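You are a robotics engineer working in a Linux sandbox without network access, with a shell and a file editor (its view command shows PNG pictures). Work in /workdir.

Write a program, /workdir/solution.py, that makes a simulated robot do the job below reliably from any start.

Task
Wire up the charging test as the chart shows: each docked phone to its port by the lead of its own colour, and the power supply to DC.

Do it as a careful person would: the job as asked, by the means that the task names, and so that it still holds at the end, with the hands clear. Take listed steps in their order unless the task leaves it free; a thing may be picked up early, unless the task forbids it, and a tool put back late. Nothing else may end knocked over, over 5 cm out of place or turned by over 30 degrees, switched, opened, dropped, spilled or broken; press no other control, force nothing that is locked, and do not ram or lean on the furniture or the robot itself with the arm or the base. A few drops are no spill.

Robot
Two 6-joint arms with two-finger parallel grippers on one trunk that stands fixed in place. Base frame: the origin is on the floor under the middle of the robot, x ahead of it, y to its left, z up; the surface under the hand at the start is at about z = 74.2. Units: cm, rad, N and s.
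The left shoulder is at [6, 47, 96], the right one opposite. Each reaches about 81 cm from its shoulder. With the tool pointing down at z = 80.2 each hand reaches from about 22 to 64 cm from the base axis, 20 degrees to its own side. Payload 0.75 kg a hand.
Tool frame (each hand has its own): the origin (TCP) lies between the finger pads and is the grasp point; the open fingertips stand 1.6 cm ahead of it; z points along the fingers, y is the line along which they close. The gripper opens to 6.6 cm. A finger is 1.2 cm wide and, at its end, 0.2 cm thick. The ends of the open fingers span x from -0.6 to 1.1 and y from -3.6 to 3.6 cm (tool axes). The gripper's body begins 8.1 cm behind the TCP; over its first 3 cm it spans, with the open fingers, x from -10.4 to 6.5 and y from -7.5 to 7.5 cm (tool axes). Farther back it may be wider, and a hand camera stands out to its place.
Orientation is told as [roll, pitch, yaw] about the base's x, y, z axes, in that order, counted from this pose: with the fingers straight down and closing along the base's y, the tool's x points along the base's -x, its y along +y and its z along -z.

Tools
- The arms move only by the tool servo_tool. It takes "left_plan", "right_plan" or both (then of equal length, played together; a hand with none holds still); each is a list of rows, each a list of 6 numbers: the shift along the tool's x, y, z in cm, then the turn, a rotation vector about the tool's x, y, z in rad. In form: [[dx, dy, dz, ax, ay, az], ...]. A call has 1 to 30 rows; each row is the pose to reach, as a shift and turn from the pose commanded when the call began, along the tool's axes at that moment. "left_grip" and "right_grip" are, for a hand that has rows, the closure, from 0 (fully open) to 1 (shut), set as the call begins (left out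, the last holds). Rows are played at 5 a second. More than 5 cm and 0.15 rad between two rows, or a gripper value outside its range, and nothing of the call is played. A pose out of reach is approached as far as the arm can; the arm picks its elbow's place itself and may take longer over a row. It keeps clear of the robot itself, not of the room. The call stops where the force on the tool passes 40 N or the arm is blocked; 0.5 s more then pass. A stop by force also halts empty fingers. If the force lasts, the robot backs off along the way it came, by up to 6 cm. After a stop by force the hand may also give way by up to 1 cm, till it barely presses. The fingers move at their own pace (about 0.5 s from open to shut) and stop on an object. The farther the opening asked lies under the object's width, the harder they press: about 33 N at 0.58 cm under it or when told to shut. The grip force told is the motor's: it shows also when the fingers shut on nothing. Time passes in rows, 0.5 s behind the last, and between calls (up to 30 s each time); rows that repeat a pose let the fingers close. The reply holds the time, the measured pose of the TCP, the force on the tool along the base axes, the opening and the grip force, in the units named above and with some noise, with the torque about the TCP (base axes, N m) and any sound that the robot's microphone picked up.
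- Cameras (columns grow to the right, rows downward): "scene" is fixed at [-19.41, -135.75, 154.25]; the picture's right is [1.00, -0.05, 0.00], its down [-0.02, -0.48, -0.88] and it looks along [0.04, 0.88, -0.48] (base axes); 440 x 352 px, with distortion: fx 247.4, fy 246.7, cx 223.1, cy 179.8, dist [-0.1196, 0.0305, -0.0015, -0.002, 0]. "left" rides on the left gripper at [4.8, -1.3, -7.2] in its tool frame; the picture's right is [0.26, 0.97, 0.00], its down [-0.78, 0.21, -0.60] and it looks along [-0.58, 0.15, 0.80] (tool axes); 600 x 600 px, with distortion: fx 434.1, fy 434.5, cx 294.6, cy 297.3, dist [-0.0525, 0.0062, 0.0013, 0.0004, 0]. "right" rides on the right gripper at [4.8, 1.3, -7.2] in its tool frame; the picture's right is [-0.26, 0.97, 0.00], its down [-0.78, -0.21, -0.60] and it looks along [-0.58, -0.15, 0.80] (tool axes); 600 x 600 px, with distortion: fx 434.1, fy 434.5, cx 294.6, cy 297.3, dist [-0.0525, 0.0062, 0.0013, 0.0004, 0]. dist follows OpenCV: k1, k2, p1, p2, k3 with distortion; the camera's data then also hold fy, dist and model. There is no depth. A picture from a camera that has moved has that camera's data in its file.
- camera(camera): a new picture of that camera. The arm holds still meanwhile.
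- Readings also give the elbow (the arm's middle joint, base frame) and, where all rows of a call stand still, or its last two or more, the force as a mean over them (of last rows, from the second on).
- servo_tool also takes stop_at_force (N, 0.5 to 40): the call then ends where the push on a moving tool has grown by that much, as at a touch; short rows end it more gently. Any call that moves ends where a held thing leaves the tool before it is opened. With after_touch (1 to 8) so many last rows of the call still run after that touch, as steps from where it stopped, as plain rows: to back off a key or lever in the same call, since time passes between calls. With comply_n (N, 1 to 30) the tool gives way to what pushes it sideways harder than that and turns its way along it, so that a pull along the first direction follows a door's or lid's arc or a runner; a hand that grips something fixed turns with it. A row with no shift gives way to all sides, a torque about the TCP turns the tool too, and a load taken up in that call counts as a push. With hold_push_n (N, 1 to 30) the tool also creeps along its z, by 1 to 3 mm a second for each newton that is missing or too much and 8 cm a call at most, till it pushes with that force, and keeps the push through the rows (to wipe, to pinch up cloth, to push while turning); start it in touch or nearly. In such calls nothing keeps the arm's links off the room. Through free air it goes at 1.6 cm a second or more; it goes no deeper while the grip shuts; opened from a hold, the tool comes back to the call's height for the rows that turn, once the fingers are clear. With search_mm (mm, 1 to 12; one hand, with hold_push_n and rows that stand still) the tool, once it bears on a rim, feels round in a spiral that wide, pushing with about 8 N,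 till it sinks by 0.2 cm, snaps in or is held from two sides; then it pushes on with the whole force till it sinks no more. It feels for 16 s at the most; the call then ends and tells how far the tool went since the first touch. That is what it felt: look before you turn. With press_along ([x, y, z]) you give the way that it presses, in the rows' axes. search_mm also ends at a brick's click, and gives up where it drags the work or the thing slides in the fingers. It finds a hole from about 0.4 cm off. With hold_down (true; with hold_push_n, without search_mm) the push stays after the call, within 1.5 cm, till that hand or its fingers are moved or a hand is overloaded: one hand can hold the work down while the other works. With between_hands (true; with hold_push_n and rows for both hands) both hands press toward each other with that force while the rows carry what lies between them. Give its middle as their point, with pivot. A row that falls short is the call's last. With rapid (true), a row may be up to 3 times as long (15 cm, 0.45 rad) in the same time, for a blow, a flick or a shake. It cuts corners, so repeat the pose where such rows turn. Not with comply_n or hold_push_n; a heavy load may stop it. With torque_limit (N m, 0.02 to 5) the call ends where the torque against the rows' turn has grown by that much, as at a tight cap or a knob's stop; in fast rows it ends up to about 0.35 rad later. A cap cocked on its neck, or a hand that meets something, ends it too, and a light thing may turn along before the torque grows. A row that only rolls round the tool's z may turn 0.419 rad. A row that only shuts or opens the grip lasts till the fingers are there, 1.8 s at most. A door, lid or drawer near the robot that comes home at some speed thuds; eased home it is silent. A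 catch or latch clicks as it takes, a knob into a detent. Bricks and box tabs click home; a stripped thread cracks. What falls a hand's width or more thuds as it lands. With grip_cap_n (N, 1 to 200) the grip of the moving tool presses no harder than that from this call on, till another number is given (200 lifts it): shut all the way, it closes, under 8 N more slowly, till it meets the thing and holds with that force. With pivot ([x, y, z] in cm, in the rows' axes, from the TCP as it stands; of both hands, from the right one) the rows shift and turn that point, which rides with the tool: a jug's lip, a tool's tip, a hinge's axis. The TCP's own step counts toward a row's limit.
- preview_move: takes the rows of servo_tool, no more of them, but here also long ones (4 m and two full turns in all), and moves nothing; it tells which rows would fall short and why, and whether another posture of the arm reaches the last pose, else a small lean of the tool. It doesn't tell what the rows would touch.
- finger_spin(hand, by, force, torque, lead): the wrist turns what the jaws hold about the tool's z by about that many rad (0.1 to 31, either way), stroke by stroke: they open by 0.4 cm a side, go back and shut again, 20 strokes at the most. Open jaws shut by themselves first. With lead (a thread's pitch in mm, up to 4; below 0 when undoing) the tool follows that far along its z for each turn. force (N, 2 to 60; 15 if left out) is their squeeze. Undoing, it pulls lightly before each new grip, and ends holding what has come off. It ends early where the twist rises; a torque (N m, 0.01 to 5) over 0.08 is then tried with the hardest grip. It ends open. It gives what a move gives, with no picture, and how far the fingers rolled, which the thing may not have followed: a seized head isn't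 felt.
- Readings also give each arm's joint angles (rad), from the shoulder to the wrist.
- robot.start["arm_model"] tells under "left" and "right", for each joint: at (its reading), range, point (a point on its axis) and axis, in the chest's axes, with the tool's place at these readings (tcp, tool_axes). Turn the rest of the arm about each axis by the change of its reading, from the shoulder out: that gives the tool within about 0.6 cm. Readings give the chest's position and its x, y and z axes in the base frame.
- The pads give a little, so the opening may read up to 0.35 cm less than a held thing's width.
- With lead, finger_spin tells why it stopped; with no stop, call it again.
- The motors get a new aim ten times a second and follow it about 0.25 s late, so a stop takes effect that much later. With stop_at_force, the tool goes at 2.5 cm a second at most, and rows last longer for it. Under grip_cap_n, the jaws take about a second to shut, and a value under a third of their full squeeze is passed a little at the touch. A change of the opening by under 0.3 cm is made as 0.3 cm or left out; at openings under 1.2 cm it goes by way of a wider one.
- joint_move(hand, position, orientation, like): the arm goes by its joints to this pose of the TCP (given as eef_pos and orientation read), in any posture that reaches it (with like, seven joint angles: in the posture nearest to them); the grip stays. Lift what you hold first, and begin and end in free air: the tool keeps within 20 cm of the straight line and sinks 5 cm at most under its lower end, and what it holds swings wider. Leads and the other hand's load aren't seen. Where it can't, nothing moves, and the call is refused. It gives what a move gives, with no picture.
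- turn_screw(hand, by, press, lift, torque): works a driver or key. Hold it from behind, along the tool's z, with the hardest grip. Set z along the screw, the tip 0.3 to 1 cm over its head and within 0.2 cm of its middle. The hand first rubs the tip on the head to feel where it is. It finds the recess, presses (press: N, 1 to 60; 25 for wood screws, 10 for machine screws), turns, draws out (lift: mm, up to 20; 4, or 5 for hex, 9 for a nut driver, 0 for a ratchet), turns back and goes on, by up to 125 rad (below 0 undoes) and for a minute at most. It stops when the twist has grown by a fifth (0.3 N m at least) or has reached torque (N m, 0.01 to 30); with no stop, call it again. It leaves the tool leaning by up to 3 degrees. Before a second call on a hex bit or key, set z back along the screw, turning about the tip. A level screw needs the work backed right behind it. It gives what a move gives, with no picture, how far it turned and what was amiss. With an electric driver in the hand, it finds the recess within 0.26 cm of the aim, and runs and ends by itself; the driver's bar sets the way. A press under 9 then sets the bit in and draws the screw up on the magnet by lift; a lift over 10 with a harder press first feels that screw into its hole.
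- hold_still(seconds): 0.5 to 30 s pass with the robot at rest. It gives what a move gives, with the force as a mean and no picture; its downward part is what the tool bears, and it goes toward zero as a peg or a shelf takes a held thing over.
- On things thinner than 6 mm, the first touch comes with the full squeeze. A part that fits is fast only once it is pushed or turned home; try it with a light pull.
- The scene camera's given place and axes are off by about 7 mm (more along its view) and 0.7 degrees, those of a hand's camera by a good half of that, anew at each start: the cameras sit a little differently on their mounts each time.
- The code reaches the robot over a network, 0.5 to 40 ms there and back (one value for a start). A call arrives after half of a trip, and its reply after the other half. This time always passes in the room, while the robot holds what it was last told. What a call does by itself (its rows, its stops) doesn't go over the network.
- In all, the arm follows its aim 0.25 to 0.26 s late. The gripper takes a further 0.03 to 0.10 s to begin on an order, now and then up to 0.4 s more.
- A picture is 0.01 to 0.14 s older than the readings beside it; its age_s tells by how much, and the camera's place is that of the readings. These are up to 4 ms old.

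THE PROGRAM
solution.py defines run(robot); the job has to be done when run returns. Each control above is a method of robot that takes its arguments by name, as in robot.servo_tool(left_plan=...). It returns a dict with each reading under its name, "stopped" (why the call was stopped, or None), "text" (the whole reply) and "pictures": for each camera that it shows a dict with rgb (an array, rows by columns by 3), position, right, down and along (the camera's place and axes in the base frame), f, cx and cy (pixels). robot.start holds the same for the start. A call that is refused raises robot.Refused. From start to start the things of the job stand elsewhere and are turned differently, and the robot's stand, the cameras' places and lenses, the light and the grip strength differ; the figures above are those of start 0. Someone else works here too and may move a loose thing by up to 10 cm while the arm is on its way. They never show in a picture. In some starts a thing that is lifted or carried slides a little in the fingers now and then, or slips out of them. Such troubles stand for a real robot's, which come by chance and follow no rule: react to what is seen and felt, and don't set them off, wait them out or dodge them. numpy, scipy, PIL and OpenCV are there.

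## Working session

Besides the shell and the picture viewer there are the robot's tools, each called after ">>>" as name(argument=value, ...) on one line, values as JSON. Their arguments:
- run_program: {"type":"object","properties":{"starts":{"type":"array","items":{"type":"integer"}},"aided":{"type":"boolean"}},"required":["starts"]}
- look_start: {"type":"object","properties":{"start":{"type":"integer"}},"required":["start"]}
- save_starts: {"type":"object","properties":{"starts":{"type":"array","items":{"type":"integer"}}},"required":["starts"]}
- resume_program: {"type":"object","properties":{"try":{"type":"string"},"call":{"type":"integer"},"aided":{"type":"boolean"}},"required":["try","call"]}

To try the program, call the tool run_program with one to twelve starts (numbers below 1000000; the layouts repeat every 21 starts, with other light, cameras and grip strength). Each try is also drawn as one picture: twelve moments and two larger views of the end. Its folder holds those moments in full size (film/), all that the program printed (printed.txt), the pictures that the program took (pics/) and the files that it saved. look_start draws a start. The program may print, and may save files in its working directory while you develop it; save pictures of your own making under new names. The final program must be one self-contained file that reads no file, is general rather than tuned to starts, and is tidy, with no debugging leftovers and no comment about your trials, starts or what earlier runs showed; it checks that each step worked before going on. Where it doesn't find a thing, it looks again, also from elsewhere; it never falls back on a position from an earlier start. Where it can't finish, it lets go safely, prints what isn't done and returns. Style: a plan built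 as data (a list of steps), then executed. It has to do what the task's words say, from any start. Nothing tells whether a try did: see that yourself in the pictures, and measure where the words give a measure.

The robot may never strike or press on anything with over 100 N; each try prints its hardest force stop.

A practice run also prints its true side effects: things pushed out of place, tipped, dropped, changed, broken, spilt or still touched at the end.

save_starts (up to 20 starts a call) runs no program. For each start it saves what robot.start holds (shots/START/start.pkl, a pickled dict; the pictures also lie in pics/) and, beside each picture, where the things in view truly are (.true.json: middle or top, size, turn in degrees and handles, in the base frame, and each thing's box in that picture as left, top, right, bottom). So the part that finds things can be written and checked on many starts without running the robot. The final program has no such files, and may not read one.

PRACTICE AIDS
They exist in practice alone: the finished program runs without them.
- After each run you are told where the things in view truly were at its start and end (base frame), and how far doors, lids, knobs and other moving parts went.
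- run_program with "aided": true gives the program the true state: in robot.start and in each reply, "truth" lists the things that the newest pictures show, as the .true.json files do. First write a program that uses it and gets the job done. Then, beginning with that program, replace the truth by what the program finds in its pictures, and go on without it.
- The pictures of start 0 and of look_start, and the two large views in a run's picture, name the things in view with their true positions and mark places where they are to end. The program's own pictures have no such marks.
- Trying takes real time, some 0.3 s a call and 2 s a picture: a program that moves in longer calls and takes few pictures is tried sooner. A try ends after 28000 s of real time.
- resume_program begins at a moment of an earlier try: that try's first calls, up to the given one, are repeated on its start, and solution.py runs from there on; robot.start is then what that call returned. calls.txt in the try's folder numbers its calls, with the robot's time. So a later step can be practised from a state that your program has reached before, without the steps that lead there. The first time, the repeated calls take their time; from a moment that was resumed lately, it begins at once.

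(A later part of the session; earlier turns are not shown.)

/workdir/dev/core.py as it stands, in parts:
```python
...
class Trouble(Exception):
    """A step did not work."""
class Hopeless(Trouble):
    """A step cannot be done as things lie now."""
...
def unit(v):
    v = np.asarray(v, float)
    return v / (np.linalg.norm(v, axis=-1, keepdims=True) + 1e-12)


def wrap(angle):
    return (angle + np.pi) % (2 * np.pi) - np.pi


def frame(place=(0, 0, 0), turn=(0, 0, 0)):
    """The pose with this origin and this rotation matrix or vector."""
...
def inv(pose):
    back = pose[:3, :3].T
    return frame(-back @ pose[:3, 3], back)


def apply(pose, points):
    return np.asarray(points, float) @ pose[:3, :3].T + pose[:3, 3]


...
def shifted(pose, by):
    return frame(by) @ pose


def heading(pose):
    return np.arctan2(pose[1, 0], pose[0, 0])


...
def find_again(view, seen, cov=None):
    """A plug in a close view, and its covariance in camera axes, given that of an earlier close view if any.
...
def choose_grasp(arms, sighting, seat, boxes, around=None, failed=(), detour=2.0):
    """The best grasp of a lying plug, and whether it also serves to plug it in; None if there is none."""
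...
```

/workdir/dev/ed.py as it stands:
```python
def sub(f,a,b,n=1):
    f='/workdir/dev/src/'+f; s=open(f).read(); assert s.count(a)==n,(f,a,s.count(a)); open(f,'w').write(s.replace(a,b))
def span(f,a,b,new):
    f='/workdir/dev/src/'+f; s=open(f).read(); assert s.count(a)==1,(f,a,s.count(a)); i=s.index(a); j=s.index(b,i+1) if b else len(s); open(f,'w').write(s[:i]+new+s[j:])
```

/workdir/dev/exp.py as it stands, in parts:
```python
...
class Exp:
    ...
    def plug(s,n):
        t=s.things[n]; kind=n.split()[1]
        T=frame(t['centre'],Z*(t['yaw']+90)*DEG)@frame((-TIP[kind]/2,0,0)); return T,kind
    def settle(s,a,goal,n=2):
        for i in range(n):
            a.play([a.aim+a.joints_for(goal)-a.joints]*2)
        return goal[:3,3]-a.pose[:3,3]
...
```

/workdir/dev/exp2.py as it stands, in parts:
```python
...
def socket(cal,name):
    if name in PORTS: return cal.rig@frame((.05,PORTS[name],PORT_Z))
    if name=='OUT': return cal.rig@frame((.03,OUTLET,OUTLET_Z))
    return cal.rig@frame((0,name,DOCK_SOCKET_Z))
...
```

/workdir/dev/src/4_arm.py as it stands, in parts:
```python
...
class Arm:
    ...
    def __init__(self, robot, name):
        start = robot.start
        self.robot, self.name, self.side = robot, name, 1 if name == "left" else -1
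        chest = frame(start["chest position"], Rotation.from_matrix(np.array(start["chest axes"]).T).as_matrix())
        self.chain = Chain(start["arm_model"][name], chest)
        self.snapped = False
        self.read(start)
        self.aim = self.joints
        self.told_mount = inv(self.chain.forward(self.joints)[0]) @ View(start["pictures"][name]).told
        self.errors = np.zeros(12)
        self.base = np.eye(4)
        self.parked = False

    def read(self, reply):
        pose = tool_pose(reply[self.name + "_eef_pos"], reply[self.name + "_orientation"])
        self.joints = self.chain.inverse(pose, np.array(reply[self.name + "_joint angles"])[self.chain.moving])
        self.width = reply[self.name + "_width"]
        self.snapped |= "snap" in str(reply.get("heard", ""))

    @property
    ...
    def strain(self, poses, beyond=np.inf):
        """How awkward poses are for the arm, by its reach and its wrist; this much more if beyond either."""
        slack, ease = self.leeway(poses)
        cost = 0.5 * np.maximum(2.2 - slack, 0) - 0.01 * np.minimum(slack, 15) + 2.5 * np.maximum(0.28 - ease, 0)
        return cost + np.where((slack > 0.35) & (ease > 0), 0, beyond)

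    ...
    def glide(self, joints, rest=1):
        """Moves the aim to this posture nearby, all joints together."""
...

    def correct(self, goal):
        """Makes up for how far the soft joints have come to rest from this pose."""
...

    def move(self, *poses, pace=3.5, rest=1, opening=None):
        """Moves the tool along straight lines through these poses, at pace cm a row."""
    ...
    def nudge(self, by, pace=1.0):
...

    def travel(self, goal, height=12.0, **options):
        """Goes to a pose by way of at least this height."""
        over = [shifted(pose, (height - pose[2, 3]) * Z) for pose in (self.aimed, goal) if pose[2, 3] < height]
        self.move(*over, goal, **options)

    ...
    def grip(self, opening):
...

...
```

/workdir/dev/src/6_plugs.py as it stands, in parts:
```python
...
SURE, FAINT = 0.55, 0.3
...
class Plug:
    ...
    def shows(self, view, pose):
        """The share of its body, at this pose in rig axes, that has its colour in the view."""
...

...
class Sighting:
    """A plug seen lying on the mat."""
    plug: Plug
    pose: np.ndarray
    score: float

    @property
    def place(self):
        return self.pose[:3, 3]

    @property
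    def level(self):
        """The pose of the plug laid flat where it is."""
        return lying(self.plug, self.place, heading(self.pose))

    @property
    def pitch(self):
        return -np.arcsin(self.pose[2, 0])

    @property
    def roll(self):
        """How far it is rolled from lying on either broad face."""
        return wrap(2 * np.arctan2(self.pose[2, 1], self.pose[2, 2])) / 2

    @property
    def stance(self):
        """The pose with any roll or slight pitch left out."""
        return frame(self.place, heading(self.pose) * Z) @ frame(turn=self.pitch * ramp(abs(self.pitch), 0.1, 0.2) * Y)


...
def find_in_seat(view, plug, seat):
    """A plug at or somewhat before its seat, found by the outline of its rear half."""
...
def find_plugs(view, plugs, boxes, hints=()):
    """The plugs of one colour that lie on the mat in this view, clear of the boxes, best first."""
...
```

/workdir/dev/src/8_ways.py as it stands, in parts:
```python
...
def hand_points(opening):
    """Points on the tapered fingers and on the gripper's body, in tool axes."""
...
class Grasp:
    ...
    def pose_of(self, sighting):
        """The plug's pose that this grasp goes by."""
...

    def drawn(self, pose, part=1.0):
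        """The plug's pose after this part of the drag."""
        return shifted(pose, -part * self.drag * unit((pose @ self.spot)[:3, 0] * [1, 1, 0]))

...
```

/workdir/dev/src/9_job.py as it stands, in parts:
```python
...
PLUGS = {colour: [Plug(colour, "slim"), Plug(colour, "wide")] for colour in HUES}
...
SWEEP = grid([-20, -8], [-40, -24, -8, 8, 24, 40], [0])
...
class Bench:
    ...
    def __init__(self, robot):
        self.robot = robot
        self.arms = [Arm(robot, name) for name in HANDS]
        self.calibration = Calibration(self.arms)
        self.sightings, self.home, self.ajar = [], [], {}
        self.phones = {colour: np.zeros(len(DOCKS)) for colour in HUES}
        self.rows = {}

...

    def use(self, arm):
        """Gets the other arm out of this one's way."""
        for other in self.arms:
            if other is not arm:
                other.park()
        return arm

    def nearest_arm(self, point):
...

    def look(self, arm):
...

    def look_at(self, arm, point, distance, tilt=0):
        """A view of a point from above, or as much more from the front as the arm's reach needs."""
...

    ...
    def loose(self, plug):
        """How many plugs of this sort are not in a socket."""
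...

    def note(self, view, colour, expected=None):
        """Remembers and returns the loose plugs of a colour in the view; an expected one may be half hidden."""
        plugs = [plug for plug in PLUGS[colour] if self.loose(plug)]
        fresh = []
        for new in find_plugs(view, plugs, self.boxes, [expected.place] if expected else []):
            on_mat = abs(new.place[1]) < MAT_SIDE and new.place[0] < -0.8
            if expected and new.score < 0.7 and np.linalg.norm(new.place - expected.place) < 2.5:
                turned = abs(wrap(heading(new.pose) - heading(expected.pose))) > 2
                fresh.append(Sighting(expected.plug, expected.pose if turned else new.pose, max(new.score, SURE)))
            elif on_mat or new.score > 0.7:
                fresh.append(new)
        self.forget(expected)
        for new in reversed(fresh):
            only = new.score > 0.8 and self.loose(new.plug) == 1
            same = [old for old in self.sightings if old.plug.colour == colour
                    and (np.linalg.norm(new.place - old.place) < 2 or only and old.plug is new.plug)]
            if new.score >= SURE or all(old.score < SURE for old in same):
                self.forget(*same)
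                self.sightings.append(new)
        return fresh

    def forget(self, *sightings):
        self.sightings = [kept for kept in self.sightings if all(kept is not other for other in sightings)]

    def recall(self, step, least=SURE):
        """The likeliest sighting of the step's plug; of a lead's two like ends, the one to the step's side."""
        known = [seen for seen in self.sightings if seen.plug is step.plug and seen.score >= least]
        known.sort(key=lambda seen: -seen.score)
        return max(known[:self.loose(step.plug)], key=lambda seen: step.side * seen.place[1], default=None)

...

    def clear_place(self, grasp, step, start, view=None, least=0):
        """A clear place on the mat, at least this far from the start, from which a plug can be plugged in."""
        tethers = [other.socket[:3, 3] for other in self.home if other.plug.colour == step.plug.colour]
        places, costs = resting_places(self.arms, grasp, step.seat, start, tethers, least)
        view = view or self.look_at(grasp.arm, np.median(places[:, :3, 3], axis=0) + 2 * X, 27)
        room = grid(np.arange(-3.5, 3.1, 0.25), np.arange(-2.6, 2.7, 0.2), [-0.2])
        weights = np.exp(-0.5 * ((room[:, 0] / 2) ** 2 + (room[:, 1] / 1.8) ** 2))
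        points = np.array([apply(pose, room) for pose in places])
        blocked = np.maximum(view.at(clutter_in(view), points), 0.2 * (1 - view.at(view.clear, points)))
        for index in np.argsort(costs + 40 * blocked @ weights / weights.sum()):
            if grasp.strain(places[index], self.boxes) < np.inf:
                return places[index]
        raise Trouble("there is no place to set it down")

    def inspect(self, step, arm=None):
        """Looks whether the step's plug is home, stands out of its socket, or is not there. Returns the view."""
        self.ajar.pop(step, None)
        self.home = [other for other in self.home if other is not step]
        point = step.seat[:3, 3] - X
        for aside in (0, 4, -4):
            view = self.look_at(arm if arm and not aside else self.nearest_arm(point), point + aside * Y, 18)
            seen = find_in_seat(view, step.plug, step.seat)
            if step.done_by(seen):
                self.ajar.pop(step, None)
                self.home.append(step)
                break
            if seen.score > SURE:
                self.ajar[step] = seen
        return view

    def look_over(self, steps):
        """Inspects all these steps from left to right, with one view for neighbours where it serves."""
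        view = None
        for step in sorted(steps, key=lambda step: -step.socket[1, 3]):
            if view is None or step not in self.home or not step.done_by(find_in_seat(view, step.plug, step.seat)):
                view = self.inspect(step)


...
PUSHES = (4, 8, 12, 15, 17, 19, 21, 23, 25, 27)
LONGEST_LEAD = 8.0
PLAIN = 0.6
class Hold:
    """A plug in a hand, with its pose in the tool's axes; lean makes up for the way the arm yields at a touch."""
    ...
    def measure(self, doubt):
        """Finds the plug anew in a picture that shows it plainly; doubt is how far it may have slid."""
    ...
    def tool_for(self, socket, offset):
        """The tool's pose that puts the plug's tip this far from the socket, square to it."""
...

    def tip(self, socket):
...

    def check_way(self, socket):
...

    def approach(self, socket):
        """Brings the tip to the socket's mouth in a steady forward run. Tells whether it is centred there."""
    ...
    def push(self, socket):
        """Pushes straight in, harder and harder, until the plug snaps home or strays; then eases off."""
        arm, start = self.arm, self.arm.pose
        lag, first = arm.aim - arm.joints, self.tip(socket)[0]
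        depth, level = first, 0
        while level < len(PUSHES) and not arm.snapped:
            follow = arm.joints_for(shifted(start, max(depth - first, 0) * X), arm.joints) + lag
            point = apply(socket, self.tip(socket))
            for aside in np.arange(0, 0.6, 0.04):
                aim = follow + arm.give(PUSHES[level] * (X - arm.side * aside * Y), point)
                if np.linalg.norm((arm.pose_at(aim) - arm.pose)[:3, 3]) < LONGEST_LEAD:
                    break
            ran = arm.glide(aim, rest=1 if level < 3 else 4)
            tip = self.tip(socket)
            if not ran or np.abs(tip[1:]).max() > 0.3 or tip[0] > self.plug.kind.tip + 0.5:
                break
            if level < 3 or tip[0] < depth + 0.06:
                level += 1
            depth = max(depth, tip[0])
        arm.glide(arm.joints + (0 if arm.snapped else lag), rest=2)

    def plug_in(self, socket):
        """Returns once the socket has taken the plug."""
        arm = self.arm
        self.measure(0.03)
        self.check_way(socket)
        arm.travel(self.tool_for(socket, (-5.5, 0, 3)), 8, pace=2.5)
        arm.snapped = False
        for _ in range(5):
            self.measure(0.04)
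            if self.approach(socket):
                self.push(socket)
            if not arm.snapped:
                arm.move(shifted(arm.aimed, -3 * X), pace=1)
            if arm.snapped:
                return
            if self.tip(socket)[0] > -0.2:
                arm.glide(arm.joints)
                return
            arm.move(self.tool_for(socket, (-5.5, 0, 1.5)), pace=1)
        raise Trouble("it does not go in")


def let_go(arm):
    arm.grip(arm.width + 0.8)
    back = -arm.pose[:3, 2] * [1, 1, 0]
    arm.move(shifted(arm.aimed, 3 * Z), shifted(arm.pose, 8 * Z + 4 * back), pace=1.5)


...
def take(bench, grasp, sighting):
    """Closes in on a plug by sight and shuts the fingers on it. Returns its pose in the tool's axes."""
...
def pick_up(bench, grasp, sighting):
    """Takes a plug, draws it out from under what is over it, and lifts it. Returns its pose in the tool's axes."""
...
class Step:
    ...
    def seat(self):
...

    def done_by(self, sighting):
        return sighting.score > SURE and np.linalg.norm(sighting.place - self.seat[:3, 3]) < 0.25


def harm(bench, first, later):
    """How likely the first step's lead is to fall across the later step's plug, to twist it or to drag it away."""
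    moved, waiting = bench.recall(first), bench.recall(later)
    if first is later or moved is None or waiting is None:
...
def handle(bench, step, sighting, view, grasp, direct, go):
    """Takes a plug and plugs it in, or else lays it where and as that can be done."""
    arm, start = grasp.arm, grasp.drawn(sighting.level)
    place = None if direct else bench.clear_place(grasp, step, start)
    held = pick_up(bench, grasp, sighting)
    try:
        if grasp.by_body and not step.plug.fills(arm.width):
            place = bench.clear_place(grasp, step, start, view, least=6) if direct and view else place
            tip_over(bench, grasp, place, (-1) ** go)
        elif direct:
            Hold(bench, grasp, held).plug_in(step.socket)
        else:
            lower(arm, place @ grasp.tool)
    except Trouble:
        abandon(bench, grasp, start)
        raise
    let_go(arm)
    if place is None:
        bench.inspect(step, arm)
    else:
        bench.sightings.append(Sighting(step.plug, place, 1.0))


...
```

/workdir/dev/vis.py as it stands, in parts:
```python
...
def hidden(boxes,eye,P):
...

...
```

```bash
cd /workdir/dev && ls ../runs | tail -5 && ls ../runs/030_start16/pics | wc -l && sed -n '/^def slacken/,/^# ---.* the job/p' src/9_job.py && grep -n "find_again\|ROLLS" src/*.py
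```

```text
030_start13
030_start14
030_start15
030_start16
030_start17
460
def slacken(bench, grasp, pose):
    """Moves a plug that is held askew back along its lead, which eases the twist on it."""
    back = -3 * pose[:3, 0]
    if grasp.strain(shifted(pose, back), bench.boxes) < np.inf and pose[0, 3] + back[0] > MAT_FRONT:
        grasp.arm.nudge(back + 0.2 * Z)


def take(bench, grasp, sighting):
    """Closes in on a plug by sight and shuts the fingers on it. Returns its pose in the tool's axes."""
    arm, seen, cov = grasp.arm, sighting, np.zeros((6, 6))
    goal = grasp.pose_of(seen) @ grasp.tool
    arm.travel(shifted(goal, 4 * Z), 10, opening=grasp.opening)
    if arm.astray:
        raise Trouble("the hand did not get there")
    for doubt in (0.4, 0.08):
        if grasp.by_body:
            seen, cov = find_again(bench.look(arm), seen, cov, doubt)
            as_it_lies = grasp.strain(seen.stance) < np.inf
            goal = (seen.stance if as_it_lies else frame(seen.place, heading(seen.pose) * Z)) @ grasp.tool
        if doubt > 0.1:
            arm.move(shifted(goal, 1.1 * Z), pace=2)
    arm.correct(shifted(goal, 1.1 * Z))
    arm.move(shifted(arm.aimed, -1.2 * Z), pace=0.5)
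    arm.grip(0)
    least, most = (0.55, 2 * grasp.half + 0.6) if grasp.by_body else (0.02, 0.7)
    if not least < arm.width < most:
        raise Trouble("the fingers did not close on it")
    return inv(arm.pose) @ seen.pose


def tow(arm, way):
    """Pulls what the hand holds this far, bit by bit, and eases off if it does not follow."""
    start, aimed = arm.pose, arm.aimed
    for part in np.linspace(0, 1, int(np.linalg.norm(way) / 1.8) + 2)[1:]:
        arm.move(shifted(aimed, part * way), pace=1, rest=0)
        if (shifted(start, part * way) - arm.pose)[:3, 3] @ unit(way) > 2.4:
            arm.glide(arm.joints)
            raise Trouble("it is held fast")


def pick_up(bench, grasp, sighting):
    """Takes a plug, draws it out from under what is over it, and lifts it. Returns its pose in the tool's axes."""
    arm = bench.use(grasp.arm)
    try:
        held = take(bench, grasp, sighting)
        if grasp.by_body and arm.width > 2 * grasp.half + 0.03:
            slacken(bench, grasp, sighting.level)
            raise Trouble("it did not lie flat")
        if grasp.drag:
            tow(arm, (grasp.drawn(sighting.level) - sighting.level)[:3, 3] + 0.3 * Z)
        arm.move(shifted(arm.aimed, (4.9 + 0.6 * max(-grasp.spot[0, 3], 0)) * Z), pace=1.3)
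    except Trouble:
        if sighting.score <= SURE and arm.width < 0.55:
            bench.forget(sighting)
        let_go(arm)
        raise
    bench.forget(sighting)
    return held


# -------------------------------------------------------------------- the job
src/6_plugs.py:18:ROLLS = np.arange(-60, 91, 30) * DEG
src/6_plugs.py:143:def find_again(view, seen, cov=None):
src/6_plugs.py:156:            poses += [lying(plug, seen.place, heading(seen.pose), seen.pitch, roll) for roll in ROLLS]
src/8_ways.py:8:CORD_TILTS, CORD_ROLLS = (10, 0, 20, 32), (0, 22, -22)
src/8_ways.py:146:        for index, roll in itertools.product(range(1, len(self.lead) - 2), CORD_ROLLS):
src/9_job.py:355:            seen, cov = find_again(bench.look(arm), seen, cov, doubt)
```

```bash
cd /workdir/dev && python3 - <<'E'
from ed import *
# arm: force, pops, settle
sub('4_arm.py','''        self.snapped = False
        self.read(start)''','''        self.snapped, self.pops = False, 0
        self.base = np.eye(4)
        self.read(start)''')
sub('4_arm.py','''        self.errors = np.zeros(12)
        self.base = np.eye(4)
''','''        self.errors = np.zeros(12)
''')
sub('4_arm.py','''        self.snapped |= "snap" in str(reply.get("heard", ""))
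''','''        self.force = self.base[:3, :3] @ reply[self.name + "_ft_force"]
        self.snapped |= "snap" in str(reply.get("heard"))
        self.pops += "pop" in str(reply.get("heard"))
''')
sub('4_arm.py','''    def travel(self''','''    def settle(self, goal):
        """Comes down the last bit to this pose in spite of the joints' friction, and does not lean on the mat."""
        self.nudge((goal - self.pose)[:3, 3], pace=0.5)
        for _ in range(6):
            miss = (goal - self.pose)[:3, 3]
            if miss[2] > -0.12 or self.force[2] > 9:
                break
            self.nudge(np.clip(miss * [0.5, 0.5, 1.2], -0.4, 0.4))
        for _ in range(3):
            if self.force[2] > 12:
                self.nudge(0.15 * Z)

    def travel(self''')
# grasp
sub('8_ways.py','''    def drawn(self''','''    def suited_to(self, sighting, boxes):
        """The tool's pose that follows the plug's pitch and roll as far as it can, and the way to come from."""
        roll = sighting.roll if 0.15 < abs(sighting.roll) < 1.3 else 0.0
        rolls = np.linspace(np.clip(roll, -0.75, 0.75), 0, 9)
        flat = frame(sighting.place, heading(sighting.pose) * Z)
        poses = [pose @ frame(turn=roll * X) for roll in rolls for pose in (sighting.stance, flat)]
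        pose = next((pose for pose in poses if self.strain(pose, boxes) < np.inf), flat)
        tool = pose @ frame(np.clip(2 * pose[2, 1], -1, 1) * (self.gap - 0.3) * Y) @ self.tool
        lowest = apply(tool, hand_points(self.opening))[:, 2].min()
        return shifted(tool, max(-lowest, 0) * Z), unit(np.cross(flat[:3, 0], pose[:3, 1]))

    def drawn(self''')
span('9_job.py','def take(','def pick_up(','''def take(bench, grasp, sighting):
    """Closes in on a plug by sight and shuts the fingers on it. Returns its pose in the tool's axes."""
    arm, seen = grasp.arm, sighting
    goal, up = grasp.pose_of(seen) @ grasp.tool, Z
    arm.travel(shifted(goal, 4 * Z), 10, opening=grasp.opening)
    if arm.astray:
        raise Trouble("the hand did not get there")
    if grasp.by_body:
        seen, cov = find_again(bench.look(arm), seen)
        goal, up = grasp.suited_to(seen, bench.boxes)
    arm.move(shifted(goal, 2.5 * up), shifted(goal, 1.2 * up), pace=1.5)
    if grasp.by_body:
        seen, _ = find_again(bench.look(arm), seen, cov)
        goal, up = grasp.suited_to(seen, bench.boxes)
    arm.correct(shifted(goal, np.clip((arm.pose - goal)[2, 3], 0.8, 1.1) * up))
    arm.settle(goal)
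    arm.grip(0)
    least, most = (0.55, 2 * grasp.half + 0.6) if grasp.by_body else (0.02, 0.7)
    if not least < arm.width < most:
        raise Trouble("the fingers did not close on it")
    return inv(arm.pose) @ seen.pose


def tow(arm, way):
    """Pulls what the hand holds this far, bit by bit, and eases off if it does not follow."""
    start, aimed = arm.pose, arm.aimed
    for part in np.linspace(0, 1, int(np.linalg.norm(way) / 1.8) + 2)[1:]:
        arm.move(shifted(aimed, part * way), pace=1, rest=0)
        if (shifted(start, part * way) - arm.pose)[:3, 3] @ unit(way) > 2.4 and -arm.force @ unit(way) > 13:
            arm.glide(arm.joints)
            raise Trouble("it is held fast")


''')
# push
sub('9_job.py','LONGEST_LEAD = 8.0','LONGEST_LEAD = 7.6')
sub('9_job.py','''        depth, level = first, 0
        while level < len(PUSHES) and not arm.snapped:''','''        depth, level, stops = first, 0, 0
        while level < len(PUSHES) and stops < 3 and not arm.snapped:''')
sub('9_job.py','[:3, 3]) < LONGEST_LEAD:','[:3, 3]) < LONGEST_LEAD - 0.7 * stops:')
sub('9_job.py','''            ran = arm.glide(aim, rest=1 if level < 3 else 4)
''','''            stops += not arm.glide(aim, rest=1 if level < 3 else 4)
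''')
sub('9_job.py','if not ran or np.abs(tip[1:])','if np.abs(tip[1:])')
span('9_job.py','    def plug_in(self','def let_go','''    def withdraw(self, socket):
        """Draws the tip back out of the socket. Tells whether it came."""
        for _ in range(4):
            self.arm.nudge(-1.5 * X)
            if self.tip(socket)[0] < -0.8:
                return True
        self.arm.glide(self.arm.joints)
        return self.tip(socket)[0] < 0.2

    def plug_in(self, socket):
        """Returns once the socket has taken the plug."""
        arm = self.arm
        self.measure(0.03)
        self.check_way(socket)
        arm.travel(self.tool_for(socket, (-5.5, 0, 3)), 8, pace=2.5)
        arm.snapped = False
        for _ in range(5):
            self.measure(0.04)
            if self.approach(socket):
                self.push(socket)
            if arm.snapped or not self.withdraw(socket):
                return
            arm.move(self.tool_for(socket, (-5.5, 0, 1.5)), pace=1)
        raise Trouble("it does not go in")


''')
E
sh build.sh; python3 -c "import core"; for d in ../runs/029* ../runs/030*; do grep -i "seat.*black" $d/out.txt | awk '{printf "%s ", $NF}'; echo; done | head -14; grep -h "heard" ../runs/0[23]*/out.txt | awk '{print $3}' | sort | uniq -c
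```

```text
0.75 0.75 0.72 0.0 0.75 
0.73 0.75 0.75 0.0 0.75 
0.74 0.76 0.76 0.0 0.76 
0.75 0.76 0.72 0.0 0.75 
0.74 0.75 0.76 0.0 0.76 
0.75 0.76 0.71 0.0 0.76 
0.74 0.75 0.72 0.75 
0.75 0.76 0.72 0.0 0.76 
0.73 0.75 0.76 0.0 0.75 
0.66 0.26 0.38 0.4 0.32 0.31 0.46 0.35 0.27 0.0 0.09 0.0 0.35 0.34 0.31 0.0 0.1 0.0 0.4 0.3 0.29 0.0 0.08 0.0 
0.74 0.75 0.75 0.0 0.75 
0.73 0.76 0.75 0.0 0.76 
0.73 0.71 0.02 0.08 0.01 0.72 0.0 0.09 0.01 0.73 0.03 0.1 0.01 
0.74 0.76 0.73 0.75 
      4 pop
    220 snap
```

```bash
cd /workdir/dev && python3 - <<'E'
from ed import *
sub('9_job.py','''        self.sightings, self.home, self.ajar = [], [], {}
''','''        self.sightings, self.home, self.ajar, self.latched = [], [], {}, {}
''')
sub('9_job.py','''    def use(self, arm):''','''    @property
    def pops(self):
        """How often a plug has been heard to come out of a socket."""
        return sum(arm.pops for arm in self.arms)

    def use(self, arm):''')
span('9_job.py','    def note(self, view, colour','    def forget(','''    def note(self, view, colour, expected=None):
        """Remembers and returns the loose plugs of a colour in the view; an expected one may be half hidden."""
        plugs = [plug for plug in PLUGS[colour] if self.loose(plug)]
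        if not plugs:
            return []
        known = [old for old in self.sightings if old.plug.colour == colour]
        fresh = []
        for new in find_plugs(view, plugs, self.boxes, [old.place for old in known if old.score >= SURE]):
            on_mat = abs(new.place[1]) < MAT_SIDE and new.place[0] < -0.8
            if expected and new.score < 0.7 and np.linalg.norm(new.place - expected.place) < 2.5:
                turned = abs(wrap(heading(new.pose) - heading(expected.pose))) > 2
                fresh.append(Sighting(expected.plug, expected.pose if turned else new.pose, max(new.score, SURE)))
            elif on_mat or new.score > 0.7:
                fresh.append(new)
        self.forget(expected, *(old for old in known if old.gone_from(view)))
        for new in reversed(fresh):
            only = new.score > 0.8 and self.loose(new.plug) == 1
            same = [old for old in self.sightings if old.plug.colour == colour
                    and (np.linalg.norm(new.place - old.place) < 2 or only and old.plug is new.plug)]
            if new.score >= SURE or all(old.score < SURE for old in same):
                self.forget(*same)
                self.sightings.append(new)
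        return fresh

''')
span('9_job.py','    def recall(self','    def clear_place(','''    def known(self, plug, least=SURE):
        """The likeliest sightings of the loose plugs of this sort."""
        sightings = [seen for seen in self.sightings if seen.plug is plug and seen.score >= least]
        return sorted(sightings, key=lambda seen: -seen.score)[:self.loose(plug)]

    def recall(self, step, least=SURE):
        """The likeliest sighting of the step's plug; of a lead's two like ends, the one to the step's side."""
        return max(self.known(step.plug, least), key=lambda seen: step.side * seen.place[1], default=None)

    def sweep(self, colour, near):
        """Looks over the mat for plugs of a colour, one view at a time, outward from this point."""
        for point in sorted(SWEEP, key=lambda point: np.linalg.norm(point - near)):
            yield self.note(self.look_at(self.nearest_arm(point), point, 28), colour)

    def locate(self, step):
        """A fresh sighting of the step's plug from above, with its view."""
        plug, known = step.plug, self.recall(step)
        sweep = self.sweep(plug.colour, known.place if known else step.socket[:3, 3])
        for _ in range(len(SWEEP) + 8):
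            if len(self.known(plug)) < self.loose(plug) and next(sweep, None) is not None:
                continue
            known = self.recall(step, FAINT)
            if known is None:
                break
            count = len(self.known(plug, FAINT))
            choice = choose_grasp(self.arms, known, step.seat, self.boxes)
            view = self.look_at(choice[0].arm if choice else self.nearest_arm(known.place), known.place, 22)
            fresh = self.note(view, plug.colour, known)
            for colour in PLUGS.keys() - {plug.colour}:
                self.note(view, colour)
            known = self.recall(step, FAINT)
            if any(known is sighting for sighting in fresh) and len(self.known(plug, FAINT)) >= count:
                return known, view
        raise Hopeless("it is nowhere to be seen")

''')
span('9_job.py','    def inspect(self','    def look_over','''    def inspect(self, step, arm=None):
        """Looks whether the step's plug is home, stands out of its socket, or is not there. Returns the view.

        One that cannot be made out counts as home if it snapped in and nothing has popped out since.
        """
        self.ajar.pop(step, None)
        self.home = [other for other in self.home if other is not step]
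        point = step.seat[:3, 3] - X
        for aside in (0, 4, -4):
            view = self.look_at(arm if arm and not aside else self.nearest_arm(point), point + aside * Y, 18)
            seen = find_in_seat(view, step.plug, step.seat)
            if step.done_by(seen):
                self.ajar.pop(step, None)
                self.home.append(step)
                return view
            if step.begun_by(seen):
                self.ajar[step] = seen
        if step not in self.ajar and self.latched.get(step) == self.pops:
            self.home.append(step)
        return view

''')
sub('9_job.py','''        return sighting.score > SURE and np.linalg.norm(sighting.place - self.seat[:3, 3]) < 0.25
''','''        return sighting.score > SURE and np.linalg.norm(sighting.place - self.seat[:3, 3]) < 0.25

    def begun_by(self, sighting):
        tip = (inv(self.socket) @ sighting.pose @ self.plug.nose)[:3, 3]
        return sighting.score > SURE and tip[0] > -0.2 and np.abs(tip[1:]).max() < 0.5
''')
sub('9_job.py','''            Hold(bench, grasp, held).plug_in(step.socket)
''','''            Hold(bench, grasp, held).plug_in(step.socket)
            bench.latched[step] = bench.pops if arm.snapped else None
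''')
sub('6_plugs.py','''

def find_again(''','''
    def gone_from(self, view):
        """Whether the view plainly shows its place, and nothing of it there."""
        near = np.linalg.norm(view.camera[:3, 3] - self.place) < 40
        in_sight = near and view.at(view.clear, apply(self.pose, self.plug.body[::20])).min() > 0.5
        return in_sight and self.plug.shows(view, self.pose) < 0.1


def find_again(''')
E
sed -n '/^# ---.* the job/,$p' src/9_job.py | head -75 | tail -45
```

```text
    """How likely the first step's lead is to fall across the later step's plug, to twist it or to drag it away."""
    moved, waiting = bench.recall(first), bench.recall(later)
    if first is later or moved is None or waiting is None:
        return 0.0
    parts = np.linspace(0, 1, 30)
    start, end = first.socket[:2, 3] - (3, 0), apply(moved.level, -11 * X)[:2]
    misses = np.linalg.norm(start + parts[:, None] * (end - start) - waiting.place[:2], axis=1)
    cover = np.max(np.exp(-0.5 * (misses / (2.5 + 1.5 * parts)) ** 2) * np.interp(parts, [0, 0.4], [3, 1]))
    if first.plug.colour != later.plug.colour:
        return cover
    stop = handover(bench.arms, waiting, later.seat)
    loops = (moved.place[1] - waiting.place[1]) * (first.socket[1, 3] - later.socket[1, 3]) < 0
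    span = 0 if stop is None else max(np.linalg.norm(stop - first.socket[:3, 3]) - 15, 0)
    twist_risk = 0.4 * (stop is not None) + (0.014 if loops else 0.004) * span ** 2
    return cover + twist_risk + 0.04 * max(np.linalg.norm(waiting.place - first.socket[:3, 3]) - 25, 0)


def tidiest(bench, steps):
    """The steps in the order in which the fewest loose plugs get buried."""
    harms = np.array([[harm(bench, first, later) for later in steps] for first in steps])
    orders = np.array(list(itertools.permutations(range(len(steps)))))
    first, later = np.triu_indices(len(steps), 1)
    hands = np.array([bench.nearest_arm(step.socket[:3, 3]).side for step in steps])
    costs = harms[orders[:, first], orders[:, later]].sum(1) + 0.005 * np.abs(np.diff(hands[orders])).sum(1)
    return [steps[index] for index in orders[np.argmin(costs)]]


def make_plan(bench, phones, chart):
    """The steps: both ends of the phones' leads, then both ends of the supply's."""
    def port(stage, plug, name):
        return Step(stage, plug, f"port {name}", frame((CHARGER[0][0], PORTS[name], PORT_Z)))

    steps = []
    for colour, name in chart.items():
        slim, wide = PLUGS[colour]
        steps += [Step(1, slim, f"the {colour} phone", frame((0, phones[colour], DOCK_SOCKET_Z))), port(1, wide, name)]
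    power, = PLUGS["black"]
    outlet = Step(2, power, "the supply", frame((SUPPLY[0][0], OUTLET, OUTLET_Z)), side=-1)
    return tidiest(bench, steps) + [port(2, power, "DC"), outlet]


def choose(bench, step, failed, go):
    """Where the step's plug is, a view of it, how to take it, and whether it can then be plugged in at once."""
    sighting, view = (bench.ajar.pop(step), None) if step in bench.ajar else bench.locate(step)
    around = view and Surroundings(view, sighting)
```

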